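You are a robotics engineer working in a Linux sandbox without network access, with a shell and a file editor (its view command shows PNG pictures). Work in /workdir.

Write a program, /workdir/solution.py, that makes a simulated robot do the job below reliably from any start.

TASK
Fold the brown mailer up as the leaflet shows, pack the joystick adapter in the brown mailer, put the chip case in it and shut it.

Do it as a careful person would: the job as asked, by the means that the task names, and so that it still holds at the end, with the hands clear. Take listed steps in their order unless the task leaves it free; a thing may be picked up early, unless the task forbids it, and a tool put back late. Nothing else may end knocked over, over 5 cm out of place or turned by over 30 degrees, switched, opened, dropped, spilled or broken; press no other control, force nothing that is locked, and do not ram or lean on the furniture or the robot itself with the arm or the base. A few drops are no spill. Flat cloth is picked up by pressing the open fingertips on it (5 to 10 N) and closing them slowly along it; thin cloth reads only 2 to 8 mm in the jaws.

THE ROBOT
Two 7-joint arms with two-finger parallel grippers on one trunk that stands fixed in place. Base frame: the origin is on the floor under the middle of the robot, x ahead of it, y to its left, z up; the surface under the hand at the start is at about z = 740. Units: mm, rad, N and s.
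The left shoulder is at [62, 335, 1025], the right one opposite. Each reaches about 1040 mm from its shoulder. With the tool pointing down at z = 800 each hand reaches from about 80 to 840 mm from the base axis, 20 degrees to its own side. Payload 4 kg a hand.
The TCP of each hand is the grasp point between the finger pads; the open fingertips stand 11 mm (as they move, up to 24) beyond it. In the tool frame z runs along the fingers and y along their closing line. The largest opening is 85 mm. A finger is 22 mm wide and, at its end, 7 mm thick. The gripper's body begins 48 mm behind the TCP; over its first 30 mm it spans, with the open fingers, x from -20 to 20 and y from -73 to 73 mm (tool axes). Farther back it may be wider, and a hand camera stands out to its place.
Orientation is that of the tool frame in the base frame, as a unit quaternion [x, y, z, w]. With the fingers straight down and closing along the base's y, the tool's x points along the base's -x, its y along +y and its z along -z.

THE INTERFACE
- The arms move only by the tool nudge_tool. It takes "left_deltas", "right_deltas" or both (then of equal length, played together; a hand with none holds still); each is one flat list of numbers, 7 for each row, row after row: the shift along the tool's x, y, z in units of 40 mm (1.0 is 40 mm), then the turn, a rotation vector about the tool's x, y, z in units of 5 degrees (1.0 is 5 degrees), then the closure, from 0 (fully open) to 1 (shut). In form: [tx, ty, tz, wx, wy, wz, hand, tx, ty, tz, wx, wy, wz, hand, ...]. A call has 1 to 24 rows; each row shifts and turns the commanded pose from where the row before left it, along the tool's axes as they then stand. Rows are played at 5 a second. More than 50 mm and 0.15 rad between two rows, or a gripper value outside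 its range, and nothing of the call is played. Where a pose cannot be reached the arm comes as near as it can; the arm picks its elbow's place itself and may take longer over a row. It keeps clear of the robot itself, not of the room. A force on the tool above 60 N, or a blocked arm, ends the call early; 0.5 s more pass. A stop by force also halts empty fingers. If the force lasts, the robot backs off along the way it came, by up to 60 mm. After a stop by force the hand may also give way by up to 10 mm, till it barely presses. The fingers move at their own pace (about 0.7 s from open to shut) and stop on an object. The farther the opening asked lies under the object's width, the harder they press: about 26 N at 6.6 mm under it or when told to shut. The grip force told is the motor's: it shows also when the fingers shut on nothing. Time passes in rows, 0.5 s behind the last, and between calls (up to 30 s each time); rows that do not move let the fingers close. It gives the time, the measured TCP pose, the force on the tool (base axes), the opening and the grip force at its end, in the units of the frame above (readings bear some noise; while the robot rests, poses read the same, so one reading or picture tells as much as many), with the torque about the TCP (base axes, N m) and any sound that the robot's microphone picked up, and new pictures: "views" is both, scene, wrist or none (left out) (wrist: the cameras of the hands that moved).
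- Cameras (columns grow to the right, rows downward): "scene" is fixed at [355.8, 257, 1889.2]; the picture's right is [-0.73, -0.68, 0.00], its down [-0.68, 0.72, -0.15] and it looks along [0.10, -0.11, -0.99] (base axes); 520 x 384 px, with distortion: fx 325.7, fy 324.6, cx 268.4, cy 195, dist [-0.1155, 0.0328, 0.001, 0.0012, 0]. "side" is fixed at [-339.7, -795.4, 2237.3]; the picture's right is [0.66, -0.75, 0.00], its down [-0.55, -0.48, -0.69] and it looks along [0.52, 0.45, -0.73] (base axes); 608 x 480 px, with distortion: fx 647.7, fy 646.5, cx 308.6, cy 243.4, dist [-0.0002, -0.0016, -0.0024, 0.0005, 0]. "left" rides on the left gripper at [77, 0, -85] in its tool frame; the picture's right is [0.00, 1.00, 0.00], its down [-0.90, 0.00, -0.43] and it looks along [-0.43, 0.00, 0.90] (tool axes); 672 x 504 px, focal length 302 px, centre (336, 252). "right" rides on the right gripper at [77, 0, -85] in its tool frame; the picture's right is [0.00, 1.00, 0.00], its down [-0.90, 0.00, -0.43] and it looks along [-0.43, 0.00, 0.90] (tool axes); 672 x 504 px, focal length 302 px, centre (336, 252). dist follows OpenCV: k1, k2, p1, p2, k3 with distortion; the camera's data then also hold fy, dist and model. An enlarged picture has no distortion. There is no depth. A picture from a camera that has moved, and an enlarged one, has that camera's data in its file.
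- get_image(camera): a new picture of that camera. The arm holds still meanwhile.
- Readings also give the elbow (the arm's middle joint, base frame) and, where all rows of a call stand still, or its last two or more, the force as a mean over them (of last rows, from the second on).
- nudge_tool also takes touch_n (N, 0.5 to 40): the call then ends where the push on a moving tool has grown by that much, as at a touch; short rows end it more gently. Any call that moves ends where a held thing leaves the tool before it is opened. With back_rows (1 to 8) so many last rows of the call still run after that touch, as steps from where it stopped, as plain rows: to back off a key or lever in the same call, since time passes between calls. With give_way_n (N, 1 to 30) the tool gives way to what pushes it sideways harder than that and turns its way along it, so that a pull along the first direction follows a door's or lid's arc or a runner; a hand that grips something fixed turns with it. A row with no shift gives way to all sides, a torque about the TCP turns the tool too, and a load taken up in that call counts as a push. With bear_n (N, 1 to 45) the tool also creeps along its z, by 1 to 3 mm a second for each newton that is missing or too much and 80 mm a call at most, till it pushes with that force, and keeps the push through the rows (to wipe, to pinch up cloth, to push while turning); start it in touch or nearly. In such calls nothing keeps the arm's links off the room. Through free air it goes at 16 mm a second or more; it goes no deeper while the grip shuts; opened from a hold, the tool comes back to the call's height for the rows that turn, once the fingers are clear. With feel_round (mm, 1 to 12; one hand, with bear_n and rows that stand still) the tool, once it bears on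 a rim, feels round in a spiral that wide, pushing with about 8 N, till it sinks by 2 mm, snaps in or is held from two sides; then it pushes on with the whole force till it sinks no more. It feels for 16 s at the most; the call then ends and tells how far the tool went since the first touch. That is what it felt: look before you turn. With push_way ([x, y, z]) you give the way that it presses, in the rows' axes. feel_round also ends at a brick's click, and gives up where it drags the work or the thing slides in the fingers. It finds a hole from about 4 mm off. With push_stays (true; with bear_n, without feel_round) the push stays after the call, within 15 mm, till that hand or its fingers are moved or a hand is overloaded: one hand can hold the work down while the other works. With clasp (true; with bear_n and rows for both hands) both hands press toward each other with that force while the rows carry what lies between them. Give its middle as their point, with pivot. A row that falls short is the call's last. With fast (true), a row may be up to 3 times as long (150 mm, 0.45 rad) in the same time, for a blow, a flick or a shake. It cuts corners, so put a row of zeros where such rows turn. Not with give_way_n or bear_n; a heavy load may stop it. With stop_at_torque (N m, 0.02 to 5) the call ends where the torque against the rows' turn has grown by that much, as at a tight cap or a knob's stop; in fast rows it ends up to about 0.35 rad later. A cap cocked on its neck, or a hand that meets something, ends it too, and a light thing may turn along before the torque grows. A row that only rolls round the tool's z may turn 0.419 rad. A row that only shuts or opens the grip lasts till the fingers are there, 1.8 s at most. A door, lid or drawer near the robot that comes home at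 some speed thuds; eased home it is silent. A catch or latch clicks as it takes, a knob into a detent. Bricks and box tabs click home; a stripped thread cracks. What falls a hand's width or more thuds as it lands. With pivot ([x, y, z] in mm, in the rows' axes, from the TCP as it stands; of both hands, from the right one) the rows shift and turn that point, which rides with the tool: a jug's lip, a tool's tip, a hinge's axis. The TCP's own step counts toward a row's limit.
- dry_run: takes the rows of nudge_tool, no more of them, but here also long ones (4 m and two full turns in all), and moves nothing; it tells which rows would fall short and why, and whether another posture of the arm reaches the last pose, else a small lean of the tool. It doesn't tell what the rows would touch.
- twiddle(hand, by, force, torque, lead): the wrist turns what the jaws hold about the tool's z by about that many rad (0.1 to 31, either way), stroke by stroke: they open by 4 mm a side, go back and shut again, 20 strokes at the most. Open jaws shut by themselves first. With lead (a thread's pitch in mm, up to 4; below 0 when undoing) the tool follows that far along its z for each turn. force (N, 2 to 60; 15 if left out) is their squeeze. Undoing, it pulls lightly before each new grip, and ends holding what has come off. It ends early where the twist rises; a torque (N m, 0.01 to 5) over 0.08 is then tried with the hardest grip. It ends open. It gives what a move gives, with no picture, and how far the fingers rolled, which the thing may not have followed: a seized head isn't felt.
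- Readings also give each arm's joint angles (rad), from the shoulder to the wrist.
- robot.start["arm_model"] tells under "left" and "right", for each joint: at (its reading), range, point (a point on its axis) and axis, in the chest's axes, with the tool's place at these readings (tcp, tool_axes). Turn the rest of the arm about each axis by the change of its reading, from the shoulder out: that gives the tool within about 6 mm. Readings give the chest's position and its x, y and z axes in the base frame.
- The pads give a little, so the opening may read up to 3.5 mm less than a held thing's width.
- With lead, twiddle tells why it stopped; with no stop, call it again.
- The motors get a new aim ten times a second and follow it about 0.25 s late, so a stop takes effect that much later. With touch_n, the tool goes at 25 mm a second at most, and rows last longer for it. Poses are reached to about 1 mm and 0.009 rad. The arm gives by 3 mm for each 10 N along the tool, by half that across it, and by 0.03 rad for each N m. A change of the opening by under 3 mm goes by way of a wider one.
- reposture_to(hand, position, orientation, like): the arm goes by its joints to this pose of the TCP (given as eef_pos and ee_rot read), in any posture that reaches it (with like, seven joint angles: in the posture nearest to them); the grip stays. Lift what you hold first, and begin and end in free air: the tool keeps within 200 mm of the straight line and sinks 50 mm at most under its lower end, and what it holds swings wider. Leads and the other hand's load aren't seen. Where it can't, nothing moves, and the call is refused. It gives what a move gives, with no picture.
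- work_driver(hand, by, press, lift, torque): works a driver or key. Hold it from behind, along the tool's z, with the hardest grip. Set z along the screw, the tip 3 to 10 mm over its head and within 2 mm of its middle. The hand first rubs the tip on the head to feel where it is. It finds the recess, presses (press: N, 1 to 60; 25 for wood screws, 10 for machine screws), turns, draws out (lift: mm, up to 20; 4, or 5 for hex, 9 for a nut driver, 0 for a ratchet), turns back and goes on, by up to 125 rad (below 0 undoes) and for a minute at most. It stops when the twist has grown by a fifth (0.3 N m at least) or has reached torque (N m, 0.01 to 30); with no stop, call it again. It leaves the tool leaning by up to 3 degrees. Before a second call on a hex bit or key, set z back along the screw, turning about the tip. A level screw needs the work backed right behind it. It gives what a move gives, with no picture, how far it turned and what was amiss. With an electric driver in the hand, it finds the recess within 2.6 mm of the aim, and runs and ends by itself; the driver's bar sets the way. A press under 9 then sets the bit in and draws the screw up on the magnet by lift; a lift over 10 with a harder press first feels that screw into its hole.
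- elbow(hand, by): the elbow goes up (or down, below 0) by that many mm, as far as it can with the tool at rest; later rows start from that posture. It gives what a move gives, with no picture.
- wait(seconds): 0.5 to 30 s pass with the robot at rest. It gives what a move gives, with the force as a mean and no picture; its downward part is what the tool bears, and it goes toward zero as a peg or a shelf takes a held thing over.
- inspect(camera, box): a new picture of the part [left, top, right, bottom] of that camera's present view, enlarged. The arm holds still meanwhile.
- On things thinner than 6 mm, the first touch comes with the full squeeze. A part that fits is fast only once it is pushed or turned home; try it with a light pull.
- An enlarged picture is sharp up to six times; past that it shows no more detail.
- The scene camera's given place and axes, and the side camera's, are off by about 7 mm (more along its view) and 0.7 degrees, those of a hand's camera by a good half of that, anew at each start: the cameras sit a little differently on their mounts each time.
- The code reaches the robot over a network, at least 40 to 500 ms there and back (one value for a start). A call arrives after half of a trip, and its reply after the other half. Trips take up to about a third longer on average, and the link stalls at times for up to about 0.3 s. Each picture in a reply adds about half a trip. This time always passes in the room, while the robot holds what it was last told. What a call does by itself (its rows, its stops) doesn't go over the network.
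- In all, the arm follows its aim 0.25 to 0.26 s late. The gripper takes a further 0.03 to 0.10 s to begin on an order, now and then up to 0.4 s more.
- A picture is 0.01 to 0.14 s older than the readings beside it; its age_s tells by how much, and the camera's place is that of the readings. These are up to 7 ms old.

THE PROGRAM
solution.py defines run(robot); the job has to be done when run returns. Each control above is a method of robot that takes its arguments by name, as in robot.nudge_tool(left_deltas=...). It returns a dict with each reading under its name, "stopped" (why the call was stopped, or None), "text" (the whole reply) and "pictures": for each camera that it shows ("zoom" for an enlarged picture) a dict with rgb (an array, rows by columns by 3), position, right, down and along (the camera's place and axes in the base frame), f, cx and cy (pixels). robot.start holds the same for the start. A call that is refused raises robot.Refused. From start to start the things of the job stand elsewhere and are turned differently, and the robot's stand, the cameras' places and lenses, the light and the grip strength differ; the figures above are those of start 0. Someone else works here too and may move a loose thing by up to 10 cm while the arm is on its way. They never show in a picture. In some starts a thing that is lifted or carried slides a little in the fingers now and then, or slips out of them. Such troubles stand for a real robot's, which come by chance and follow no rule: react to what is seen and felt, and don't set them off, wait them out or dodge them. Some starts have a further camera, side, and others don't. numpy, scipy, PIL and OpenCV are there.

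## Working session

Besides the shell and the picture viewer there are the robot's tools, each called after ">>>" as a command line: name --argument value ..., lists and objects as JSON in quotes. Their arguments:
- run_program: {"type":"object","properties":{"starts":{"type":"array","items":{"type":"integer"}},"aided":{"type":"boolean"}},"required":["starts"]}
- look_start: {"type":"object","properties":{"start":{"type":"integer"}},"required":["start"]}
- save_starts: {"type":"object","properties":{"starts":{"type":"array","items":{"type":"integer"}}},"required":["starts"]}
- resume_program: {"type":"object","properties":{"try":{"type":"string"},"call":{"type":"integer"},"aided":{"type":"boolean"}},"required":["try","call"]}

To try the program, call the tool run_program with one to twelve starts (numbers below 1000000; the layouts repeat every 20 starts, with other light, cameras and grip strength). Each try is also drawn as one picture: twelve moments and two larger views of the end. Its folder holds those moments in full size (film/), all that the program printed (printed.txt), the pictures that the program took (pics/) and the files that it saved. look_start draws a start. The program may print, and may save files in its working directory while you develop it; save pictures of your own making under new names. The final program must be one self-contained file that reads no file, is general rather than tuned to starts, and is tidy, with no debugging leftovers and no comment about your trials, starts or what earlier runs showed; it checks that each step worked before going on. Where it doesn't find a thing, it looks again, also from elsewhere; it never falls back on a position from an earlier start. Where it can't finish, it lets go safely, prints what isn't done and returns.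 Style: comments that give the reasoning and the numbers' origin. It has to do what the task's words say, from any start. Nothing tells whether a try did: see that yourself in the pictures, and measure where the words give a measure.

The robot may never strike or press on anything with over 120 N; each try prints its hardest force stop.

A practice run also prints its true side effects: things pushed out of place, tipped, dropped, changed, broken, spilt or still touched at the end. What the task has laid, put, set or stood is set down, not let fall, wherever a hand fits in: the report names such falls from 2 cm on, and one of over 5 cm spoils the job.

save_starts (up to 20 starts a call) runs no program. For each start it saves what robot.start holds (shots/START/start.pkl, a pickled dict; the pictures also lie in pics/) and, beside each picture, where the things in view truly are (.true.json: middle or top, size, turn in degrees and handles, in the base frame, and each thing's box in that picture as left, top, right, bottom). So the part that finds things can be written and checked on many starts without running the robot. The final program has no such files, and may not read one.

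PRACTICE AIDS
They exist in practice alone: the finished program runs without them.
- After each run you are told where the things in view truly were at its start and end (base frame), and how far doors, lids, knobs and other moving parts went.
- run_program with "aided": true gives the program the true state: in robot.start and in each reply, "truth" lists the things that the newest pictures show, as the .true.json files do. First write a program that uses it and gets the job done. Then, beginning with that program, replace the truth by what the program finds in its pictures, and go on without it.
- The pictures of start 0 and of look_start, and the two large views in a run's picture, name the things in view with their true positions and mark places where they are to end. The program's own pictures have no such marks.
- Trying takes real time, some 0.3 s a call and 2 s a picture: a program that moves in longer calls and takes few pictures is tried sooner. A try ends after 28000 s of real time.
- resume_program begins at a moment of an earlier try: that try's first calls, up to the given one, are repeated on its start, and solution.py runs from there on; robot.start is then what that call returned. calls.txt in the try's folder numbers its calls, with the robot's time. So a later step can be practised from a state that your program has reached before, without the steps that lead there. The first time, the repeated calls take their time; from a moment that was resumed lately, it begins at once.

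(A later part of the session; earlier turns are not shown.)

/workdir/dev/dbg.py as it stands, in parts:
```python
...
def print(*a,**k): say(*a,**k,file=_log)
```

```bash
cd /workdir && cat src/30_walls.py src/35_sides.py
```

```text
def hold_floor(arms, hand, box, spot, axes, height, force=25):
    """A path that pins the blank with the shut fingertips. The aim lies under the card by
    what the arm gives at that force, so the hold lasts while the other hand works."""
    sag = abs(axes[2, 0]) * 11 + abs(axes[2, 1]) * 5     # the lowest corner of the leaning tips
    touch = box.pose((*spot, CARD + sag), axes, 0)
    above = touch.shifted(10 * UP)
    return arms.transit(hand, above, height) + [above, touch.shifted(rows=2), touch.pressing(-force * UP, rows=3)]


def panel_point(side, across, angle, radius, clear=0.0):
    """A point `clear` behind the outer face of the front (side -1) or back (+1) wall."""
    off = CARD / 2 + clear
    return vec(across, side * (WALL_V + radius * cos(angle) + off * sin(angle)),
               CARD / 2 + radius * sin(angle) - off * cos(angle))


def kink_flap(arms, hand, box, side, across, hinge, length, camera, force=12, rise=32, rows=10, width=40, lean=7):
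    """Gives a flat flap a lasting kink, so that a finger fits under its edge: the outer pad
    bears on the edge, and friction carries the edge up till the crease yields."""
    axes = attitude(camera, 90 * side, lean)
    pad = np.sign(axes[1, 1] * side)

    def at(point, rows=None):
        return box.pose(point, axes, width, pad, rows)

    edge = vec(across, side * (hinge + length + 4), -1.5)
    arms.move({hand: [at(edge + 9 * UP), at(edge, 3), at(edge, 1)]})
    way = list(axes.T @ vec(0, -side, 0))
    arms.move({hand: [at(edge, 12)]}, bear_n=force, push_way=way)
    first = box.into(arms.aim[hand].tip + arms.aim[hand].axes[:, 1] * pad * width / 2)
    arc = [at(first + length * vec(0, side * (cos(a) - 1), sin(a)), 1) for a in rise * np.arange(1, rows + 1) / rows]
    arms.move({hand: arc + arc[-1:] * 2}, bear_n=force, push_way=way)
    arms.move({hand: [at(edge + vec(0, side * 12, 30))]})


def set_crease(arms, hand, box, side, goal, seconds=12):
    """Makes up for what the arm gives short of `goal` and stays there: after some 12 s
    a crease keeps six tenths of its fold."""
    normal = box.axes @ vec(0, side * sin(OVERFOLD), -cos(OVERFOLD))
    for _ in range(3):
        lag = normal * (normal @ (goal.tip - arms.pose(hand).tip))
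        if np.linalg.norm(lag) < 1.2 or np.linalg.norm(arms.force(hand)) > 35:
            break
        aim = arms.aim[hand].shifted(1.3 * lag, rows=2)
        arms.move({hand: [aim, aim]})
    arms.wait(seconds)


def wedge_under(box, side, across, reach, camera, width):
    """A path that slides the leaning outer pad under a kinked edge at `reach`."""
    axes = attitude(camera, 90 * side, 45)
    pad = np.sign(axes[1, 1] * side)
    return [box.pose((across, side * (reach + out), up), axes, width, pad, rows)
            for out, up, rows in ((12, 20, None), (12, 4.5, 2), (-8, 4.5, 3))]


def fold_back_wall(arms, box):
    holder, hand, camera = 'left', 'right', 180
    length = LID_END - WALL_V
    hover = box.pose((0, LID_END - 16, 30), attitude(camera, 90, 7), 40)
    arms.move({holder: hold_floor(arms, holder, box, (0, 165), attitude(-90, -90, 30), 60),
               hand: arms.transit(hand, hover, 60)})
    arms.press(holder, 28)
    kink_flap(arms, hand, box, 1, 0, 227, 55, camera)
    wedge = wedge_under(box, 1, 0, LID_END, camera, 60)
    arms.move({holder: [arms.aim[holder].shifted(35 * UP)], hand: wedge[:1]})
    arms.move({holder: hold_floor(arms, holder, box, (0, -35), attitude(-90, -90, 30), 20), hand: wedge[:1]})
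    arms.press(holder, 28)
    pad = np.sign(attitude(camera)[1, 1])
    path = [box.pose(panel_point(1, 0, a, length - np.interp(a, (0, 20), (12, 30))),
                     attitude(camera, 90, np.interp(a, (50, 115), (45, 0))),
                     np.interp(a, (55, 75), (60, 35)), pad, 2 if a < 30 else None)
            for a in [4, 9] + list(range(15, 116, 10))]
    arms.move({hand: wedge[1:] + path[:4]})
    arms.move({hand: path[4:] + [path[-1]]})
    # Back with the panel till it rests, then off it and round to the wall itself.
    off = box.pose(panel_point(1, 0, 45, length + 25), attitude(camera, 90, 50), 35, pad)
    arms.move({hand: path[-2:4:-1] + [off]})
    crease_back(arms, box)


def crease_back(arms, box):
    hand = 'right'

    def at(angle, radius=45, lean=28, out=0):
        clear = 11 * abs(cos(angle + lean - 90))       # the tips' upper corner touches
        return box.pose(panel_point(1, 0, angle, radius, clear + out), attitude(90, 90, lean), 0)

    # The shut tips slide down the rising lid to the wall; the lean keeps the gripper's body off it.
    way = [(50, 195, 45), (60, 180, 45), (70, 150, 42), (80, 125, 36), (90, 100, 28), (100, 80, 22),
           (110, 60, 20), (125, 45, 20), (135, 45, 24), (140,), (145,), (149,), (OVERFOLD,), (OVERFOLD,)]
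    arms.move({hand: [box.pose((0, 250, 170), attitude(135, 90, 45), 0), at(*way[0], out=25)]})
    arms.move({hand: [at(*step) for step in way]}, step=15)
    set_crease(arms, hand, box, 1, at(OVERFOLD))
    arms.move({hand: [at(a) for a in (145, 135, 120, 105, 90)] + [at(90, out=25)]}, step=15)


def fold_front_wall(arms, box):
    holder, hand, camera, across = 'right', 'left', 180, -12
    hover = box.pose((across, -WALL_V - WALL - 10, 40), attitude(camera, -90, 7), 40)
    arms.move({hand: arms.transit(hand, hover, 50)})
    arms.set_elbow(hand, 120)
    # The holder leans along the box, out of the worker's way, and comes down clear of the lid.
    axes = attitude(-90, 0, 38)
    arms.move({holder: arms.transit(holder, box.pose((5, -5, 30), axes, 0), 265)})
    arms.move({holder: hold_floor(arms, holder, box, (5, 14), axes, 10)})
    arms.press(holder, 28)
    kink_flap(arms, hand, box, -1, across, WALL_V, WALL, camera)
    axes = attitude(camera, -90, 45)
    path = [box.pose(panel_point(-1, across, a, 47), axes, np.interp(a, (45, 55), (40, 26)), np.sign(-axes[1, 1]))
            for a in list(range(20, 141, 10)) + [145, 149, OVERFOLD, OVERFOLD]]
    arms.move({hand: wedge_under(box, -1, across, WALL_V + WALL, camera, 40) + path[:3]})
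    arms.move({hand: path[3:]})
    set_crease(arms, hand, box, -1, path[-1])
    arms.move({hand: path[-3:5:-1] + [path[6].shifted(40 * UP - box.axes @ vec(0, 30, 0))]})


def fold_long_walls(arms, eyes, box):
    """Step 2 of the leaflet."""
    fold_back_wall(arms, box)
    folds = {'back': 90, 'lid': -7, 'tuck': 8, ('ear', 1, 1): -26, ('ear', -1, 1): -26}
    above = box.pose((-12, -150, 170), attitude(180, -90, 15), 40)
    arms.move({'left': arms.transit('left', above, 50), 'right': [arms.aim['right'].shifted(box.axes @ vec(0, 30, 200))]})
    box = eyes.locate(['left'], box, folds)
    fold_front_wall(arms, box)
    folds.update({'front': 90, ('ear', 1, -1): -26, ('ear', -1, -1): -26})
    arms.move({'left': arms.transit('left', above, 50), 'right': [arms.aim['right'].shifted(90 * UP + box.axes @ vec(0, -25, 0))]})
    return eyes.locate(['left'], box, folds), folds


# The ends are folded with the lid toward the robot, which keeps the wrists off their stops.
SIDE_YAW = 90.0
HAND_OF = {1: 'left', -1: 'right'}
EAR_U = 90.0           # hinges of the ears
GRIP_U = 45.0          # where a hand pinches the front wall, on its own side


def outward(side, lean, swing=0):
    """Tool axes leaning out over one end of the box, with the camera away from the lid;
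    `swing` turns the whole toward the front."""
    return attitude(-90 - side * swing, 90 - side * (90 + swing), lean)


def grip_pose(box, side, width, height=28, rows=None):
    """At the front wall, with the camera outward to leave room for the other hand."""
    return box.pose((side * GRIP_U, -WALL_V, height), attitude(90 - 90 * side), width, rows=rows)


def take_wall(arms, box, side):
    hand = HAND_OF[side]
    arms.move({hand: arms.transit(hand, grip_pose(box, side, 34, 80), 110)})
    arms.move({hand: [grip_pose(box, side, 34, rows=3), grip_pose(box, side, 34), grip_pose(box, side, 0),
                      grip_pose(box, side, 0, rows=3)]})


def carry(arms, box, side, goal):
    """Drags the box over the table by its front wall."""
    turned = wrap(goal.yaw - box.yaw)
    count = int(max(abs(turned) / 6, np.hypot(goal.x - box.x, goal.y - box.y) / 20)) + 1
    places = [Frame(box.x + (goal.x - box.x) * s, box.y + (goal.y - box.y) * s, box.yaw + turned * s)
              for s in np.arange(1, count + 1) / count]
    arms.move({HAND_OF[side]: [grip_pose(place, side, 0, 29) for place in places] + [grip_pose(goal, side, 0, rows=2)]})
    return goal


def ear_pose(box, side, end, angle, out=0, up=0):
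    """The shut tips behind the front (end -1) or back (+1) ear. At the back they lean far
    out to pass under the lid's wing, and push low, since nothing holds that wall upright."""
    if end > 0:
        late = np.interp(angle, (60, 140), (0, 1))
        axes, height, radius = outward(side, 45 + 10 * late, 12 * late), 14 + 6 * late, 42 - 4 * late
    else:
        axes, height, radius = outward(side, 35), 30, 36
    along, normal = vec(side * cos(angle), -end * sin(angle), 0), vec(side * sin(angle), end * cos(angle), 0)
    tips = 11 * abs(normal @ axes[:, 0]) + 5 * abs(normal @ axes[:, 1])
    return box.pose(vec(side * EAR_U, end * WALL_V, height + up) + along * radius + normal * (CARD / 2 + tips + out), axes, 0)


def fold_ear(arms, box, side, end, fold=165):
    hand = HAND_OF[side]
    start = ear_pose(box, side, end, -30, 20)
    path = [ear_pose(box, side, end, a) for a in list(range(-30, fold - 10, 12)) + [fold - 5, fold]]
    arms.move({hand: arms.transit(hand, start.shifted(box.axes @ vec(side * 55, 0, 30)), 50)})
    arms.move({hand: [start] + path + [path[-1].shifted(rows=4)]})
    arms.move({hand: path[-3:9:-2] + [ear_pose(box, side, end, 85, 10), ear_pose(box, side, end, 85, 75, 30)]})


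def right_back_wall(arms, box, side):
    """Folding its ears leaves the back wall leaning out; a push on the lid's wing stands it up."""
    hand = HAND_OF[side]

    def at(u, v):
        return box.pose((side * u, v, 128), outward(side, 45), 0)

    arms.move({hand: [at(175, 0), at(175, 130), at(108, 130), at(108, 95), at(108, 68).shifted(rows=4),
                      at(108, 68).shifted(rows=2), at(108, 85), at(175, 85)]})


def roll_side(arms, box, side, far_end):
    """Raises one end of the blank and rolls it over the ears till its tabs lock.
    `far_end` is how far the other end reaches from the middle."""
    hand, holder = HAND_OF[side], HAND_OF[-side]
    foot, top = vec(93.3, CARD / 2), vec(88, 62.5)       # hinges, as (distance from the middle, height)

    def at(point, lean, width, finger=1, rows=None):
        """The outer (finger 1) or inner (-1) pad's end at `point`."""
        axes = outward(side, lean)
        return box.pose((side * point[0], 0, point[1]), axes, width, finger * side * np.sign(axes[0, 1]), rows)

    def on(hinge, angle, radius):
        return hinge + radius * vec(cos(angle), sin(angle)) + CARD / 2 * vec(sin(angle), -cos(angle))

    # The holder tips the blank about its far end, so that a finger fits under the near one.
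    grip = grip_pose(box, -side, 0)
    tip, pivot = turn(box.axes[:, 1], -side * np.degrees(23 / (219 + far_end))), box.out((-side * far_end, 0, 0))
    tipped = Pose(pivot + tip @ (grip.tip - pivot), tip @ grip.axes, 0, 3)
    arms.move({hand: arms.transit(hand, at((236, 25), 45, 50), 50), holder: [tipped]})
    arms.move({hand: [at((236, 8), 45, 50, rows=2), at((206, 8), 45, 50, rows=3), at(on(foot, 12, 106), 45, 50, rows=2)]})
    up = [at(on(foot, a, 106), 45, np.interp(a, (50, 70), (50, 30))) for a in range(20, 91, 10)]
    over = [at(on(top, a, 44), np.interp(a, (120, 200), (45, 25)), 30) for a in range(105, 201, 12)]
    arms.move({hand: up + over + over[-1:], holder: [grip.shifted(rows=3)]})
    arms.move({hand: over[-2:3:-1] + [at((75, 112), 45, 30), at((120, 118), 48, 30), at((160, 125), 48, 30)]})
    # Now the inner finger does the pushing, and the outer one follows to prop the outer wall.
    close = [at(p, 48, 60, -1) for p in ((165, 100), (150, 92), (125, 98), (100, 102), (75, 100))]
    for angle, radius, height in ((140, 45, 48), (160, 45, 44), (180, 45, 40), (195, 44, 36), (210, 43, 33),
                                  (225, 41, 31), (238, 38, 31)):
        outer = vec(95.5, height)
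        span = on(top, angle, radius) - outer
        close.append(at(outer, np.degrees(np.arctan2(span[1], -span[0])), np.linalg.norm(span), rows=2))
    arms.move({hand: close[:8]}, step=15)
    arms.move({hand: close[8:]})
    # The tabs must ride up on the floor to reach their slots; a lean takes the pad's friction off them.
    clicks = 0
    for attempt in range(3):
        arms.move({hand: [at((96.5, 33), -4, 25, rows=2), at((96.5, 33), -4, 25)]})
        arms.move({hand: [at((86, 33), -4, 0, 0, 1), at((86, 33), -4, 0, 0, 3)]})
        if arms.pose(hand).width > 12:
            arms.move({hand: [at((88, 35), 12, 0, 0, 4), at((88, 35), 12, 0, 0, 2)]})
        arms.move({hand: [at((90, 33), 0, 0, 0, 3), at((90, 33), 0, 0, 0, 2)]})
        # An eased grip slides down the outer wall and drags the inner one into the slots.
        eased = max(arms.pose(hand).width - 3 - attempt, 3.5)
        arms.move({hand: [at((90, 33), 0, eased, 0, 1), at((90, 33), 0, eased, 0, 2), at((90, 12), 0, eased, 0, 8),
                          at((90, 12), 0, eased, 0, 2)]})
        clicks = str(arms.reply.get('heard', '')).count('click')
        if clicks:
            break
    arms.move({hand: [at((90, 24), 0, 30, 0, 1), at((90, 24), 0, 30, 0, 2), at((90, 95), 0, 30, 0, 3)]})


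def watch_pose(box, side):
    """Off the box's end and before its front, so that the camera sees the feet of both walls."""
    return box.pose((side * 190, -70, 130), outward(side, 20), 0)


def let_go(arms, box, side):
    """Off the front wall and out to the hand's own side."""
    hand = HAND_OF[side]
    arms.move({hand: [grip_pose(box, side, 30, rows=1), grip_pose(box, side, 30, rows=2), grip_pose(box, side, 30, 90),
                      watch_pose(box, side)]})


def watch(arms, eyes, box, folds, side):
    hand = HAND_OF[side]
    arms.move({hand: arms.transit(hand, watch_pose(box, side), 100)})
    return eyes.locate([hand], box, folds)


def end_place(edge, y):
    return Frame(np.clip(480, edge + 80, edge + 240), y, SIDE_YAW)


def hand_over(arms, eyes, box, folds, side, goal):
    """The other hand takes the front wall and brings the box to `goal`, for this side's hand to work on."""
    take_wall(arms, box, -side)
    box = carry(arms, box, -side, goal)
    box = watch(arms, eyes, box, folds, side)
    arms.set_elbow(HAND_OF[side], 50 + 20 * side)
    return box


def fold_ends(arms, eyes, box, folds, edge):
    """Steps 3 to 5 of the leaflet. The box moves away from the working hand, whose
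    wrist stands out far when it leans."""
    arms.move({'left': arms.transit('left', end_place(edge, -60).pose((270, 0, 130), outward(1, 20), 0), 100)})
    for side, y in ((1, -60), (-1, -10)):
        box = hand_over(arms, eyes, box, folds, side, end_place(edge, y))
        fold_ear(arms, box, side, 1, 172)
        fold_ear(arms, box, side, -1, 165)
        folds.update({('ear', side, 1): 88, ('ear', side, -1): 88})
        if side < 0:
            right_back_wall(arms, box, side)
        box = watch(arms, eyes, box, folds, side)
        if side > 0:
            let_go(arms, box, -side)
    for side, far_end in ((-1, 219), (1, 95)):
        if side > 0:
            let_go(arms, box, side)
            box = hand_over(arms, eyes, box, folds, side, end_place(edge, -130))
        roll_side(arms, box, side, far_end)
        folds.update({('outer', side): 90, ('top', side): 82, ('inner', side): 98})
        box = watch(arms, eyes, box, folds, side)
    let_go(arms, box, -1)
    return box
```

```bash
cd /workdir && cat src/50_items.py src/60_lid.py dev/stage0.py dev/dbg.py dev/mk.sh dev/edges.py
```

```text
class Item:
    def __init__(self, name, width, length, height):
        self.name, self.width, self.length, self.height = name, width, length, height


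ADAPTER = Item('joystick adapter', 42, 77, 17)
CHIP_CASE = Item('chip case', 38, 76, 16)
GRASP = 29.5           # TCP over an item's underside: the pads then hold its upper 10 mm


def grasp_axes(hand, item):
    """Fingers down and closing across the item, in the roll that suits the wrist."""
    camera = item.yaw + 90
    if abs(wrap(camera - EASY_ROLL[hand])) > 90:
        camera += 180
    return attitude(camera)


def holding(frame, spot, axes, width, rows=None):
    """The hand round an item whose underside has its middle at `spot`."""
    return frame.pose(spot + axes[:, 2] * (tip_reach(width) - GRASP), axes, width, rows=rows)


def pick(arms, eyes, hand, item):
    """Looks once more from just above the item, since someone may have moved it meanwhile."""
    place = eyes.find_item(item, hand)
    for _ in range(8):
        axes = grasp_axes(hand, place)

        def at(height, width, rows=None):
            return holding(ROOM, vec(place.x, place.y, height), axes, width, rows)

        arms.move({hand: arms.transit(hand, at(45, 70), 120 if np.linalg.norm(at(45, 70).tip - arms.aim[hand].tip) > 60 else 0)})
        before, place = place, eyes.find_item(item, hand, place)
        place.yaw = before.yaw + wrap(2 * (place.yaw - before.yaw)) / 2
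        if not place.near(before, 25, 20):
            continue
        axes = attitude(Arms.split(axes)[0] + place.yaw - before.yaw)
        arms.move({hand: [at(25, 70), at(4, 70, 2), at(0, 70, 2), at(0, 0, 1), at(0, 0, 4), at(55, 0, 3)]})
        if abs(arms.pose(hand).width - item.width) < 5:
            return
    raise Trouble('the %s cannot be picked up' % item.name)


def set_down(arms, hand, frame, spot, axes, size):
    """Lowers the item till it touches, since it may have slid in the fingers, and lets go."""
    arms.move({hand: [holding(frame, spot - 5 * UP, axes, 0, 10)]}, touch_n=2.5)
    here = frame.into(arms.pose(hand).tcp + GRASP * frame.axes @ axes[:, 2])
    here[2] = max(here[2], spot[2])
    arms.move({hand: [holding(frame, here, axes, 0, 1), holding(frame, here, axes, size + 5, 1),
                      holding(frame, here, axes, size + 5, 2),
                      holding(frame, here - 85 * axes[:, 2], axes, size + 5, 5)]})


def park(arms, hand, spot):
    axes = attitude(spot.yaw + 90)
    at = vec(spot.x, spot.y, 0)
    arms.move({hand: arms.transit(hand, holding(ROOM, at + 9 * UP, axes, 0), 60)})
    set_down(arms, hand, ROOM, at, axes, 50)


def pack(arms, box, side, size):
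    """Lays the held item across the box, 30 mm to the hand's own side of the middle: the
    knuckles then just clear the side wall, helped by a lean, and the fingers the other item."""
    hand, axes = HAND_OF[side], attitude(-90, 90 + 90 * side, 4)
    spot = vec(side * 30, 2, CARD)
    arms.move({hand: arms.transit(hand, holding(box, vec(side * 225, -35, 90), axes, 0), 90)
               + [holding(box, vec(side * 24, -20, 90), axes, 0), holding(box, vec(side * 24, 0, 70), axes, 0, 2),
                  holding(box, vec(side * 26, 2, 28), axes, 0, 3), holding(box, spot + 8 * UP, axes, 0, 3),
                  holding(box, spot + 8 * UP, axes, 0, 1)]})
    set_down(arms, hand, box, spot, axes, size)
    arms.move({hand: [holding(box, vec(side * 40, -25, 95), axes, size + 5)]})


def pack_items(arms, eyes, box, folds):
    for side, item in ((1, ADAPTER), (-1, CHIP_CASE)):
        pick(arms, eyes, HAND_OF[side], item)
        pack(arms, box, side, item.width)
        eyes.inside(HAND_OF[side], box, item)
        box = watch(arms, eyes, box, folds, side)
    return box


# ---------------------------------------------------------------- the lid
LID = 109.5
LID_HINGE = vec(0, 56.5, 62.5)
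WING_U = 82.0
ALONG = vec(1, 0, 0)


def lid_point(elevation, across, reach, inside=0.0):
    """A point `reach` up the lid and `inside` off its inner face; shut, its elevation is 0."""
    return LID_HINGE + vec(across, 0, 0) + turn(ALONG, -elevation) @ vec(0, -reach, -inside)


def crease_tuck(arms, box, fold=110):
    """Pinches the tuck flap from its end and rolls it about its hinge. It is left to spring
    back to about 55 degrees, as its spring against the front wall holds the lid shut."""
    hand, upright = 'left', 97

    def at(angle, width, across=64, rows=None):
        roll = turn(ALONG, angle - (upright - 90))
        return box.pose(lid_point(upright, across, LID) + roll @ vec(0, 0, 26), roll @ attitude(0, 0, 90), width, rows=rows)

    arms.move({hand: arms.transit(hand, at(6, 60, 175), 150)})
    arms.set_elbow(hand, 60)
    arms.move({hand: [at(6, 60, 90), at(6, 60, rows=2), at(6, 0, rows=1), at(6, 0, rows=3)]})
    arms.move({hand: [at(a, 0) for a in np.linspace(6, fold, 14)] + [at(fold, 0, rows=2)]})
    arms.move({hand: [at(a, 0) for a in np.linspace(fold, 55, 8)] + [at(55, 30, rows=1), at(55, 30, rows=2), at(55, 30, 175)]})


def wing_pose(box, side, angle, out=0, upright=97.5, height=42, radius=38):
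    """The shut tips behind a wing, low down, where the push does not bend the lid back."""
    late = np.interp(angle, (60, 140), (0, 1))
    axes = outward(side, 62, 12 * late)
    tilt = turn(ALONG, 90 - upright)
    along, normal = tilt @ vec(side * cos(angle), -sin(angle), 0), tilt @ vec(side * sin(angle), cos(angle), 0)
    tips = 11 * abs(normal @ axes[:, 0]) + 5 * abs(normal @ axes[:, 1])
    return box.pose(lid_point(upright, side * WING_U, height) + along * radius + normal * (CARD / 2 + tips + out), axes, 0)


def crease_wing(arms, box, side, fold=172):
    hand = HAND_OF[side]
    start = wing_pose(box, side, -10, 20)
    path = [wing_pose(box, side, a) for a in list(range(-10, fold - 10, 12)) + [fold - 5, fold]]
    arms.move({hand: arms.transit(hand, start.shifted(box.axes @ vec(side * 55, 0, 20)), 120)})
    arms.move({hand: [start] + path[:9]})
    arms.move({hand: path[9:] + [path[-1].shifted(rows=12)]})
    arms.move({hand: path[-3:8:-2] + [wing_pose(box, side, 85, 10), wing_pose(box, side, 85, 75).shifted(20 * UP)]})


def steady_pose(box, side, up=0):
    """The open fingertips on top of a side wall, outside the way of the lid and its wing."""
    bearing = 90 - 90 * side
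    return box.pose((side * 97, 0, 63.5 + up), attitude(bearing, bearing, 30), 50)


def straddle(box, side, elevation, tuck, width=None, lean=None, back=31, rows=None):
    """Jaws astride the lid's ridge: one pad's end on the lid, the other on the tuck flap."""
    on_lid = lid_point(elevation, side * 30, LID - back, -CARD / 2)
    on_tuck = lid_point(elevation, side * 30, LID) + turn(ALONG, tuck - elevation) @ vec(0, -28, CARD / 2)
    span = on_lid - on_tuck
    lean = np.degrees(np.arctan2(-span[2], span[1])) if lean is None else lean
    axes = attitude(90 + 90 * side, 90, lean)
    return box.pose(on_lid, axes, np.linalg.norm(span) if width is None else width, np.sign(axes[1, 1]), rows)


def shut_lid(arms, box, side):
    hand, holder = HAND_OF[side], HAND_OF[-side]

    def at(*where, **how):
        return straddle(box, side, *where, **how)

    arms.move({holder: arms.transit(holder, steady_pose(box, -side, 25).shifted(box.axes @ vec(-side * 25, 0, 0)), 90)
               + [steady_pose(box, -side, 8), steady_pose(box, -side).shifted(rows=2),
                  steady_pose(box, -side).pressing(-22 * UP, rows=3)]})
    arms.press(holder, 18)
    start = at(110, 57, 85, 22)
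    arms.move({hand: arms.transit(hand, start.shifted(-75 * start.axes[:, 2]), 250)})
    arms.move({hand: [start] + [at(e, 57, 85, np.interp(e, (55, 80), (40, 22))) for e in range(100, 49, -5)]}, step=15)
    arms.move({hand: [at(50, 57, 53, 40, rows=3), at(50, 57, rows=3), at(46, 76, rows=2), at(42, 92, rows=2),
                      at(38, 106, rows=2), at(35, 119, rows=2), at(35, 119, rows=1)]})
    last = at(35, 119)
    arms.move({hand: [at(28, 119, last.width, -26, rows=2), at(22, 119, last.width, -28, rows=2), at(22, 119, last.width, -28, rows=1)]})
    arms.move({hand: [at(21, 0, 70, -15, rows=4)] + [at(e, 0, 70, -15, rows=2) for e in (15, 10, 5, -1, -4)]})
    arms.press(hand, 7)
    arms.wait(6)
    arms.move({hand: [arms.aim[hand].shifted(70 * UP, rows=6)],
               holder: [arms.aim[holder].shifted(30 * UP, rows=3)]})


def close_mailer(arms, eyes, box, folds, edge):
    """Steps 6 and 7 of the leaflet."""
    box = hand_over(arms, eyes, box, folds, 1, end_place(edge, -130))
    crease_tuck(arms, box)
    crease_wing(arms, box, 1)
    folds.update({'tuck': 57, ('wing', 1): 90})
    box = watch(arms, eyes, box, folds, 1)
    let_go(arms, box, -1)
    box = hand_over(arms, eyes, box, folds, -1, end_place(edge, -10))
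    crease_wing(arms, box, -1)
    folds.update({('wing', -1): 90})
    let_go(arms, box, 1)
    box = watch(arms, eyes, box, folds, -1)
    shut_lid(arms, box, -1)
    folds.update({'tuck': 90, 'lid': 90})
    for side in (1, -1):
        box = watch(arms, eyes, box, folds, side)
Dbg.fake=False
def true_name(k):
    if isinstance(k,str): return 'brown mailer '+{'back':'back wall','front':'front wall','lid':'lid','tuck':'tuck flap'}[k]
    return 'brown mailer '+('right ' if k[1]>0 else 'left ')+({'outer':'outer wall','top':'wall top','inner':'inner wall','wing':'lid wing'}.get(k[0]) or ('back ear' if k[2]>0 else 'front ear'))
import pickle
class TrueEyes:
    """truth-driven stand-in that stores the pictures"""
    def __init__(s,a): s.a=a; s.n=0
    def shoot(s,hands,tag,**extra):
        Dbg.T.clear(); pics={}; q=Dbg.quiet; Dbg.quiet=True
        for h in hands:
            r=s.a.robot.get_image(camera=h); p=dict(r['pictures'][h]); p['rgb']=cv2.imencode('.png',p['rgb'])[1]
            k=s.a.reply; p['tcp']=k[h+'_eef_pos']; p['rot']=k[h+'_ee_rot']; p['width']=k[h+'_width']; pics[h]=p
        if 'brown mailer' not in Dbg.T and tag!='item': s.a.robot.get_image(camera='scene')
        Dbg.quiet=q; s.n+=1
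        pickle.dump(dict(tag=tag,pics=pics,truth=dict(Dbg.T),**extra),open(f'look_{s.n:02d}_{tag}.pkl','wb'))
    def locate(s,hands,box,folds):
        s.shoot(hands,'box',prior=(box.x,box.y,box.yaw),folds=dict(folds))
        Dbg.frame=box; print(f'@{s.n} {s.a.reply["time_s"]:.0f}s {box.x:.0f},{box.y:.0f},{box.yaw:.0f}',end=''); q=Dbg.quiet; Dbg.quiet=False
        note_truth({'truth':list(Dbg.T.values())}); Dbg.quiet=q
        t=Dbg.T['brown mailer']; f=Frame(*t['centre'][:2],t['yaw'])
        if abs(wrap(f.yaw-box.yaw))<0.6: f=Frame(f.x,f.y,box.yaw)
        Dbg.frame=f
        for k,v in folds.items():
            t=Dbg.T.get(true_name(k))
            if t and abs(t['now']-v)>25 and not Dbg.fake: raise Trouble(f'{k} is at {t["now"]}')
        return f
    def find_item(s,item,hand,near=None):
        s.shoot([hand],'item',name=item.name)
        if item.name not in Dbg.T: true_frame(s.a,name=item.name)
        t=Dbg.T[item.name]; print(f'@{s.n} {item.name}',t['centre'],t['yaw']); return Frame(*t['centre'][:2],t['yaw'])
    def inside(s,hand,box,item):
        s.shoot([hand],'inside',name=item.name,prior=(box.x,box.y,box.yaw))
        if item.name in Dbg.T: print(f'@{s.n} inside',box.into(Dbg.T[item.name]['centre']))
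    def calibrate(s,box):
        for roll,h in((40,190),(-110,250)):
            s.a.move({hand:s.a.arms_transit(hand,ROOM.pose((box.x,box.y-50+sg*165,h),attitude(sg*roll),OPEN),150) for hand,sg in zip(HANDS,(1,-1))})
            box=s.locate(HANDS,box,{})
        return box
Arms.arms_transit=Arms.transit
def whole(robot,upto=9):
    a=Arms(Spy(robot)); e=TrueEyes(a)
    t=Dbg.T['brown mailer']; box=Frame(*t['centre'][:2],t['yaw']); edge=true_edge(box)
    pick(a,e,'right',CHIP_CASE)
    park(a,'right',Frame(max(edge+55,340),-365,-90))
    box=bring_blank(a,e,box,edge)
    box=e.calibrate(box)
    if upto<1: return
    box,folds=fold_long_walls(a,e,box)
    if upto<2: return
    box=fold_ends(a,e,box,folds,edge)
    if upto<3: return
    box=pack_items(a,e,box,folds)
    close_mailer(a,e,box,folds,edge)

# ---- dev helpers
np.set_printoptions(precision=1,suppress=True,linewidth=200)
class Dbg: frame=ROOM; n=0; T={}; joints=False; quiet=False; both=False
def short(n): return ''.join(w[0] for w in n.split()[2:]) if n.startswith('brown mailer ') else n[:4]
def note_truth(r,show=True):
    T=r.get('truth') or []
    o=[]
    for t in T:
        Dbg.T[t['name']]=t
        if t['name']=='brown mailer': o.append(f" M{Dbg.frame.into(t['centre'])} y{wrap(t['yaw']-Dbg.frame.yaw):.1f} t{t['tilt']}")
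        if 'now' in t and abs(t['now'])>0.9:
            k=short(t['name']); k={'brown mailer left lid wing':'lW','brown mailer right lid wing':'rW'}.get(t['name'],k)
            o.append(k+f"={t['now']:.0f}")
    if show and T and not Dbg.quiet: print('    T',' '.join(sorted(o)))
class Spy:
    def __init__(s,r): s.r=r; s.start=dict(r.start); s.start.setdefault('arm_model',ARM_MODEL); s.Refused=r.Refused; note_truth(r.start,False)
    def __getattr__(s,k):
        def f(**kw):
            r=getattr(s.r,k)(**kw); Dbg.n+=1
            if k in('get_image','inspect'): Dbg.quiet or print(f'#{Dbg.n} pic',end=''); note_truth(r)
            return r
        return f
_move=Arms.move; _wait=Arms.wait
import sys
def who():
    f=sys._getframe(3)
    return f.f_code.co_name[:11]
def _report(a,hands,paths=None):
    F=Dbg.frame
    if Dbg.quiet and not a.reply['stopped']: return
    for h in hands:
        p=a.pose(h); s=''
        if paths:
            g=paths[h][-1]; s=f'd{(p.tip-g.tip)@F.axes} e{np.degrees(Rotation.from_matrix(p.axes.T@g.axes).magnitude()):.0f}'
        q=np.array(a.reply[h+'_joint angles']); lim=np.array([3.05,2.2,3.05,2.53,3.05,2.04,3.05]); near=[f'J{i+1}={q[i]:.2f}' for i in range(7) if abs(q[i])>lim[i]-0.2 or (i==3 and q[i]<0.3)]
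        print(f"#{Dbg.n} {who()} {a.reply['time_s']:.0f}s {h[0]} {F.into(p.tip)} {s} F{a.force(h)@F.axes} w{p.width:.1f}",*near,f"ey{a.reply[h+'_elbow'][1]:.0f}",(' '.join(f'{x:.2f}' for x in q) if Dbg.joints else ''),(a.reply['stopped'] or '')[:70],a.reply.get('heard',''))
def move(a,paths,step=40,**kw):
    ok=_move(a,paths,step,**kw); _report(a,list(paths),paths)
    if Dbg.both and not Dbg.quiet and len(paths)==1: h=OTHER[list(paths)[0]]; print('      holder',Dbg.frame.into(a.pose(h).tip),a.force(h)@Dbg.frame.axes)
    if kw.get('views'): note_truth(a.reply)
    return ok
def wait(a,t): _wait(a,t); _report(a,HANDS)
Arms.move=move; Arms.wait=wait
def peek(a,cam='side'):
    return a.robot.get_image(camera=cam)
def true_frame(a,cam='scene',name='brown mailer'):
    Dbg.T.pop(name,None)
    for c in (cam,'side','left','right'):
        peek(a,c)
        if name in Dbg.T: break
    t=Dbg.T[name]; f=Frame(t['centre'][0],t['centre'][1],t['yaw'])
    if name=='brown mailer': Dbg.frame=f
    return f
def variant(a,opts):
    t=Dbg.T['brown mailer']['centre']; L=list(EDGES); k=min(range(20),key=lambda i:np.hypot(L[i][0]-t[0],L[i][1]-t[1]))
    v=opts.get(k,list(opts.values())[0]); print('variant',v); return v
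def quiet(q): Dbg.quiet=q
ARM_MODEL={'left': {'at': [0.59481, 0.55536, 1.00932, 1.44374, -0.47037, 1.39871, -2.71626], 'range': [[-3.05433, 3.05433], [-2.19911, 2.19911], [-3.05433, 3.05433], [0.03491, 2.53073], [-3.05433, 3.05433], [-2.04204, 2.04204], [-3.05433, 3.05433]], 'point': [[60.0, 330.0, -128.4], [63.0, 334.5, 0.0], [158.5, 277.6, 178.8], [252.2, 210.0, 354.7], [441.2, 289.4, 316.3], [536.3, 332.3, 298.2], [536.5, 332.1, 130.7]], 'axis': [[0.0, 0.0, -1.0], [0.5603, 0.8283, 0.0], [0.4367, -0.2954, 0.8497], [-0.2974, 0.844, 0.4463], [0.8975, 0.4065, -0.1707], [-0.4126, 0.9109, -0.0002], [0.0006, 0.0, -1.0]], 'slides': [False, False, False, False, False, False, False], 'tcp': [536.6, 332.1, -11.3], 'tool_axes': [[-1.0, 0.0, -0.0006], [0.0, 1.0, 0.0], [0.0006, 0.0, -1.0]]}, 'right': {'at': [0.19321, 0.59498, -0.48398, 1.19398, 0.26721, 1.41354, 2.49512], 'range': [[-3.05433, 3.05433], [-2.19911, 2.19911], [-3.05433, 3.05433], [0.03491, 2.53073], [-3.05433, 3.05433], [-2.04204, 2.04204], [-3.05433, 3.05433]], 'point': [[60.0, -330.0, -128.4], [61.0, -335.3, 0.0], [178.0, -318.9, 174.2], [290.2, -291.2, 350.1], [451.0, -162.1, 319.1], [534.4, -98.9, 302.5], [534.4, -98.8, 135.1]], 'axis': [[0.0, 0.0, 1.0], [-0.192, 0.9814, 0.0], [-0.5501, -0.1076, -0.8281], [-0.548, 0.7948, 0.2608], [-0.7883, -0.595, 0.1566], [-0.6024, 0.7982, -0.0001], [-0.0001, 0.0, 1.0]], 'slides': [False, False, False, False, False, False, False], 'tcp': [534.4, -98.8, -7.0], 'tool_axes': [[-1.0, 0.0, -0.0001], [0.0, 1.0, 0.0], [0.0001, 0.0, -1.0]]}}
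_log=open('log.txt','w',buffering=1); say=print
def print(*a,**k): say(*a,**k,file=_log)
#!/bin/sh
# usage: dev/mk.sh  < run-function   -> solution.py = src + dbg + stdin
cd /workdir; cat src/*.py dev/dbg.py dev/edges.py dev/stage0.py > solution.py; cat >> solution.py; python3 -m py_compile solution.py
# table edge per layout (from the rectified scene pictures), keyed by mailer centre
EDGES={(528,219):385,(513,129):305,(605,67):375,(477,174):325,(507,218):295,(583,62):280,(546,13):375,(513,213):350,(577,237):405,(403,192):215,(453,212):270,(563,175):410,(478,192):305,(469,41):225,(530,235):350,(380,136):240,(478,65):315,(551,73):320,(516,124):325,(461,148):255}
def true_edge(box): return EDGES[min(EDGES,key=lambda k:np.hypot(k[0]-box.x,k[1]-box.y))]
```

```bash
cd /workdir && ls runs/046_start0 && cut -c1-230 runs/046_start0/log.txt | head -30; echo ...; cut -c1-230 runs/046_start0/log.txt | tail -60
```

```text
calls.txt
film
film.png
log.txt
look_01_item.pkl
look_02_item.pkl
look_03_box.pkl
look_04_box.pkl
look_05_box.pkl
look_06_box.pkl
look_07_box.pkl
look_08_box.pkl
look_09_box.pkl
look_10_box.pkl
look_11_box.pkl
look_12_box.pkl
look_13_box.pkl
look_14_box.pkl
look_15_box.pkl
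look_16_box.pkl
look_17_box.pkl
look_18_item.pkl
look_19_item.pkl
look_20_inside.pkl
look_21_box.pkl
look_22_item.pkl
look_23_item.pkl
look_24_item.pkl
look_25_item.pkl
look_26_item.pkl
look_27_item.pkl
look_28_item.pkl
look_29_item.pkl
look_30_item.pkl
pics
printed.txt
solution.py
@1 chip case [545.0, -115.0, 748.0] 120.0
#3 pick 8s r [ 545.2 -116.6   58.6] d[ 0.2 -1.6  0.3] e0 F[ 0.1  1.1 -0.2] w70.5 ey-236   
@2 chip case [545.0, -115.0, 748.0] 120.0
#5 pick 13s r [ 542.1 -115.4   60.8] d[-2.9 -0.4  0.3] e0 F[ 0.3 -0.2 -0.2] w38.2 ey-240   
#6 park 16s r [ 451.7 -336.9   59.3] d[11.7 28.1 44.8] e3 F[0.9 0.8 0.5] w0.0 ey-346  stopped in row 8 (right hand): the held thing left the tool; the comma 
#7 set_down 20s r [ 441.1 -365.5   -0.1] d[ 1.1 -0.5 -0.6] e0 F[ 1.2 -0.4  0.9] w0.0 ey-362  stopped in row 10 (right hand): the force on the tool changed by as mu 
#8 set_down 23s r [ 441.7 -364.8   93.7] d[ 0.6  0.7 -0.8] e0 F[-0.4  0.8  0.1] w55.0 ey-352   
#9 slide_blank 28s l [484.  343.5  92.2] d[ 0.1 -1.  -0.7] e0 F[ 0.1  0.5 -0.6] w85.0 ey303   
#9 slide_blank 28s r [571.9  93.8  94.9] d[-0.2  0.3  2. ] e0 F[-0.5 -0.4 -0.5] w85.0 ey-132   
@3 31s 528,219,-35    T  M[0. 0. 1.] y0.0 t0
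#15 play 45s l [239.5 -79.8 173.5] d[ 0.8 -2.7  0.6] e0 F[-1.3 -0.3 -0.6] w85.0 J4=0.26 ey176   
#15 play 45s r [  69.7 -268.6  172.7] d[ 1.1 -1.8 -0.2] e0 F[ 0.1 -0.3  1.1] w85.0 ey-108   
@4 45s 555,-10,-132    T  M[1.6 1.2 2. ] y0.7 t0
#19 slide_blank 54s l [-112.5  -80.1   90.6] d[-4.4 -2.6 -2.3] e0 F[-0.4 -1.  -0.2] w85.0 ey254   
#19 slide_blank 54s r [105.9  75.8  93.8] d[-2.2 -1.7  0.9] e0 F[ 0.3 -0.   0.1] w85.0 ey-237   
@5 58s 555,-12,-131    T  M[0. 0. 2.] y0.0 t0
#25 play 67s l [-127.7   29.2  173. ] d[-1.8 -0.6  0.1] e0 F[-0.6  0.8 -0.1] w85.0 ey191   
#25 play 67s r [120.5 -31.  173. ] d[-1.1 -0.1  0.1] e0 F[-0.4  0.8 -0.5] w85.0 ey-150   
@6 67s 556,-10,-180    T  M[ 1. -0.  2.] y0.0 t0
#28 calibrate 73s l [   1.1 -113.6  191.1] d[1.1 1.4 1.1] e1 F[-0.5  0.6 -0.5] w85.0 ey157   
#28 calibrate 73s r [  1.  215.  191.1] d[ 1.  -0.   1.1] e0 F[-0.8 -1.   0. ] w85.0 ey-104   
@7 73s 555,-10,-180    T  M[0. 0. 2.] y0.0 t0
#31 calibrate 79s l [  -0.6 -114.9  248.3] d[-0.6  0.1 -1.7] e0 F[-0.8 -0.3 -0.2] w85.0 ey245   
#31 calibrate 79s r [ -1.8 216.1 248.9] d[-1.8  1.1 -1.1] e0 F[ 0.9 -0.3  0. ] w85.0 ey-219   
@8 79s 555,-10,-180    T  M[0. 0. 2.] y0.0 t0
#35 fold_back_w 90s l [  1.  165.3   7.9] d[1.  0.3 9.4] e0 F[ 3.  -4.6 12.6] w0.0 ey80   
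#35 fold_back_w 90s r [  0.4 265.3  27.7] d[ 0.4 -0.7 -2.3] e0 F[-0.  -0.2 -0.2] w39.7 ey-164   
#36 press 91s l [  0.2 166.4   7.8] d[ 0.2  1.4 15.5] e1 F[ 7.  -5.3 21.1] w0.0 ey86   
#37 press 92s l [  0.2 166.4   7.7] d[ 0.2  1.4 18.1] e1 F[ 6.8 -7.7 24.7] w0.0 ey83   
#38 kink_flap 94s r [  1.2 267.4   2.8] d[1.2 1.3 1.9] e0 F[0.  0.1 1.3] w39.7 ey-163   
...
@15 347s 481,-9,90    T  M[ 1. -2.  2.] y0.0 t0 bw=86 fw=90 l=-17 lfe=90 liw=100 low=90 lwt=81 rbe=85 rfe=88
#123 let_go 352s l [190.2 -70.7 129.6] d[ 0.2 -0.7 -0.4] e0 F[-1.2 -0.   0. ] w0.0 ey283   
#124 take_wall 356s r [-42.3 -57.3  80.3] d[ 2.7 -0.8  0.3] e0 F[-0.5  1.2 -0.2] w34.0 ey-88   
#125 take_wall 359s r [-44.3 -55.4  29. ] d[0.7 1.1 1. ] e0 F[-0.   0.  -0.1] w2.9 ey-83   
#126 carry 362s r [-168.2  -53.2   28.7] d[-1.2  0.3  0.7] e0 F[0.2 0.  1.3] w2.9 ey-145   
#127 watch 363s l [ 70.2 -68.9 130.8] d[ 2.2 -1.9  0.8] e0 F[ 0.4 -0.6 -0.7] w0.0 ey223   
@16 363s 480,-130,90    T  M[-2.  1.  1.] y0.0 t0 bw=86 fw=90 l=-17 lW=1 lbe=90 lfe=90 liw=100 low=90 lwt=81 rbe=85 rfe=88
#130 roll_side 368s l [216.8   0.3  43.4] d[-1.6  0.3  0.7] e0 F[ 0.3 -0.3  0.4] w49.5 ey396   
#130 roll_side 368s r [-46.8 -56.5  32.1] d[0.4 0.  0.5] e1 F[-0.3 -0.4  4.1] w2.9 ey-163   
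#131 roll_side 370s l [180.4   1.   39.2] d[ 0.8  1.  -0.6] e0 F[ 0.9 -0.2 -1. ] w50.0 ey377   
#132 roll_side 374s l [32.  -0.8 64.8] d[ 1.  -0.8  0.8] e1 F[0.2 1.4 2. ] w29.5 ey182   
#132 roll_side 374s r [-45.3 -56.4  28.7] d[-0.3  0.1  0.7] e0 F[-0.8  1.   5.9] w2.9 ey-141   
#133 roll_side 377s l [150.2  -0.2 136.9] d[ 0.3 -0.2  0.8] e1 F[ 0.5 -0.2 -0.4] w30.1 ey359   
#134 roll_side 382s l [67.8  1.  51.9] d[-1.4  1.  -0.1] e1 F[0.3 1.1 0.5] w58.1 ey170   
#135 roll_side 384s l [81.4 -0.4 32.7] d[ 0.4 -0.4  1.7] e0 F[-2.8 -0.2  1. ] w28.0 ey64   
#136 roll_side 386s l [85.  -0.9 32.5] d[ 0.9 -0.9  0.4] e0 F[-0.8 -0.4 -0.1] w24.7 ey49   
#137 roll_side 388s l [85.1 -0.6 34.3] d[-0.9 -0.6  1.3] e1 F[1.6 0.7 1.9] w18.3 ey54   
#138 roll_side 390s l [87.3 -0.3 34.4] d[-0.7 -0.3 -0.6] e1 F[-2.5 -0.9  1. ] w14.1 ey109   
#139 roll_side 392s l [90.  -0.8 34.6] d[ 0.  -0.8  1.6] e0 F[0.2 1.4 3.6] w9.3 ey66   
#140 roll_side 396s l [89.5 -2.8 18.7] d[-0.5 -2.8  6.7] e0 F[ 2.6  0.5 12. ] w9.7 ey63   click, click
#141 roll_side 398s l [89.8  1.6 96.2] d[-0.2  1.6  1.2] e0 F[ 0.2 -0.1 -0.3] w29.9 ey83   
#142 watch 400s l [189.  -72.9 129.8] d[-1.  -2.9 -0.2] e0 F[ 0.1  0.9 -0.1] w0.0 ey216   
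@17 400s 479,-132,90    T  M[-1. -0.  1.] y0.0 t0 bw=86 fw=90 l=-17 lbe=90 lfe=90 liw=99 low=90 lwt=80 rfe=90 riw=97 row=90 rwt=82
#144 let_go 406s r [-188.1  -70.4  130.5] d[ 1.9 -0.4  0.5] e0 F[ 0.  -0.2  0.4] w0.1 ey-369   
@18 joystick adapter [461.0, 457.0, 748.0] 143.0
#146 pick 410s l [589.4  19.9  59.3] d[-0.6  1.9  1. ] e0 F[-0.6  0.5 -0.4] w70.1 ey301   
@19 joystick adapter [461.0, 457.0, 748.0] 143.0
#148 pick 415s l [588.   19.5  60.9] d[-2.   1.5  0.4] e0 F[-0.1 -0.3 -0.8] w42.1 ey296   
#150 pack 422s l [31.5 -0.2 16.3] d[ 1.9 -2.2 -0.1] e0 F[-0.  -0.1 -0.5] w42.1 ey23   
#151 set_down 424s l [30.5  0.3 11.1] d[ 0.9 -1.7  7.7] e0 F[0.2 0.  0.2] w42.1 ey19  stopped in row 8 (left hand): the force on the tool changed by as much 
#152 set_down 427s l [25.6  1.7 94.1] d[ 1.1  1.4 -2.5] e0 F[-0.   0.9  0. ] w46.7 ey38   
#153 pack 429s l [ 37.5 -22.9 103.7] d[-2.   2.1  0.7] e0 F[-0.   0.5  0.1] w46.7 ey48   
@20 inside [30.  1. 11.]
#155 watch 432s l [191.3 -74.3 129.1] d[ 1.3 -4.3 -0.9] e0 F[0.7 0.1 0.6] w0.0 ey211   
@21 432s 479,-133,90    T  M[0. 0. 1.] y0.0 t0 lW=1 lbe=90 lfe=90 liw=99 low=90 lwt=80 rbe=90 rfe=90 riw=97 row=90 rwt=82
@22 chip case [317.0, -230.0, 19.0] -65.0
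#158 pick 436s r [-97.3 161.7  55.8] d[-0.3 -0.3 -2.4] e0 F[ 0.1  0.1 -0.9] w70.0 J4=2.37 ey-274   
@23 chip case [317.0, -230.0, 19.0] -65.0
#160 pick 441s r [-95.  163.2  62.8] d[2.  1.2 2.3] e0 F[ 0.4 -0.1  0.4] w0.0 J4=2.37 ey-281   
#161 pick 443s r [-98.  161.1  57.3] d[-1.  -0.9 -0.9] e0 F[-0.1  0.4 -0.3] w70.4 J4=2.37 ey-273   
@24 chip case [317.0, -230.0, 19.0] -65.0
#163 pick 448s r [-97.5 162.5  61.8] d[-0.5  0.5  1.3] e0 F[-1.1  0.5  0.6] w0.1 J4=2.36 ey-278   
#164 pick 449s r [-97.  161.9  56.8] d[-0.  -0.1 -1.5] e0 F[-0.3 -0.1  0.4] w69.8 J4=2.37 ey-278   
@25 chip case [317.0, -230.0, 19.0] -65.0
#166 pick 454s r [-97.3 161.2  61.5] d[-0.3 -0.8  1. ] e0 F[-0.5 -0.  -0.6] w0.2 J4=2.36 ey-278   
#167 pick 456s r [-96.9 162.4  57.2] d[ 0.1  0.4 -1.1] e0 F[ 0.1 -0.7  0.2] w70.5 J4=2.38 ey-274   
@26 chip case [317.0, -230.0, 19.0] -65.0
#169 pick 461s r [-97.2 160.6  61.9] d[-0.2 -1.4  1.4] e0 F[-0.1 -0.3  0.4] w0.2 J4=2.36 ey-278   
#170 pick 463s r [-97.3 164.2  57.8] d[-0.3  2.2 -0.4] e0 F[0.2 0.1 0. ] w70.3 J4=2.38 ey-273   
@27 chip case [317.0, -230.0, 19.0] -65.0
#172 pick 468s r [-92.8 160.7  60.8] d[ 4.2 -1.3  0.3] e0 F[-0.2  0.9 -0.5] w0.0 J4=2.35 ey-273   
#173 pick 470s r [-98.8 162.3  58.3] d[-1.8  0.3  0.1] e0 F[ 0.4 -0.9  0.4] w70.3 J4=2.38 ey-275   
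@28 chip case [317.0, -230.0, 19.0] -65.0
#175 pick 475s r [-99.6 162.1  61.6] d[-2.6  0.1  1.1] e0 F[-0.5 -0.6  0. ] w0.0 J4=2.36 ey-278   
#176 pick 477s r [-95.8 161.6  57.4] d[ 1.2 -0.4 -0.8] e0 F[ 0.6 -0.4 -0.4] w69.6 J4=2.37 ey-272   
@29 chip case [317.0, -230.0, 19.0] -65.0
#178 pick 482s r [-98.1 162.4  59.7] d[-1.1  0.4 -0.8] e0 F[-0.7 -0.2 -1. ] w0.0 J4=2.37 ey-275   
#179 pick 484s r [-97.1 163.2  59.7] d[-0.1  1.2  1.5] e0 F[ 0.  -0.2  0.2] w69.9 J4=2.37 ey-273   
@30 chip case [317.0, -230.0, 19.0] -65.0
#181 pick 489s r [-96.  162.3  59.9] d[ 1.   0.3 -0.6] e0 F[-0.   0.4  0.6] w0.2 J4=2.37 ey-276   
```

```bash
cd /workdir && python3 - <<'E'
import pickle,glob
for f in sorted(glob.glob('runs/046_start0/look_*.pkl'))[:22]:
    d=pickle.load(open(f,'rb')); t=d['truth'].get('chip case'); print(f[-16:], t and (t['centre'],t['yaw']))
E
head -12 runs/046_start0/calls.txt | cut -c1-300; ls runs/046_start0/film; cat runs/046_start0/printed.txt
```

```text
look_01_item.pkl ([545.0, -115.0, 748.0], 120.0)
look_02_item.pkl ([545.0, -115.0, 748.0], 120.0)
/look_03_box.pkl ([518.0, -182.0, 748.0], 110.0)
/look_04_box.pkl ([317.0, -230.0, 19.0], -65.0)
/look_05_box.pkl ([317.0, -230.0, 19.0], -65.0)
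/look_06_box.pkl ([317.0, -230.0, 19.0], -65.0)
/look_07_box.pkl ([317.0, -230.0, 19.0], -65.0)
/look_08_box.pkl ([317.0, -230.0, 19.0], -65.0)
/look_09_box.pkl ([317.0, -230.0, 19.0], -65.0)
/look_10_box.pkl ([317.0, -230.0, 19.0], -65.0)
/look_11_box.pkl ([317.0, -230.0, 19.0], -65.0)
/look_12_box.pkl ([317.0, -230.0, 19.0], -65.0)
/look_13_box.pkl ([317.0, -230.0, 19.0], -65.0)
/look_14_box.pkl ([317.0, -230.0, 19.0], -65.0)
/look_15_box.pkl ([317.0, -230.0, 19.0], -65.0)
/look_16_box.pkl ([317.0, -230.0, 19.0], -65.0)
/look_17_box.pkl ([317.0, -230.0, 19.0], -65.0)
look_18_item.pkl ([317.0, -230.0, 19.0], -65.0)
look_19_item.pkl ([317.0, -230.0, 19.0], -65.0)
ok_20_inside.pkl ([317.0, -230.0, 19.0], -65.0)
/look_21_box.pkl ([317.0, -230.0, 19.0], -65.0)
look_22_item.pkl ([317.0, -230.0, 19.0], -65.0)
1 0.3 s get_image
2 6.3 s nudge_tool
3 8.3 s nudge_tool
4 8.8 s get_image
5 13.1 s nudge_tool
6 15.6 s nudge_tool
7 19.8 s nudge_tool
8 23.2 s nudge_tool
9 28.0 s nudge_tool
10 30.8 s reposture_to
11 31.2 s get_image
12 31.9 s get_image
00_0s.png
01_28s.png
02_53s.png
03_80s.png
04_105s.png
05_126s.png
06_166s.png
07_206s.png
08_265s.png
09_338s.png
10_399s.png
11_489s.png
the chip case cannot be picked up
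```

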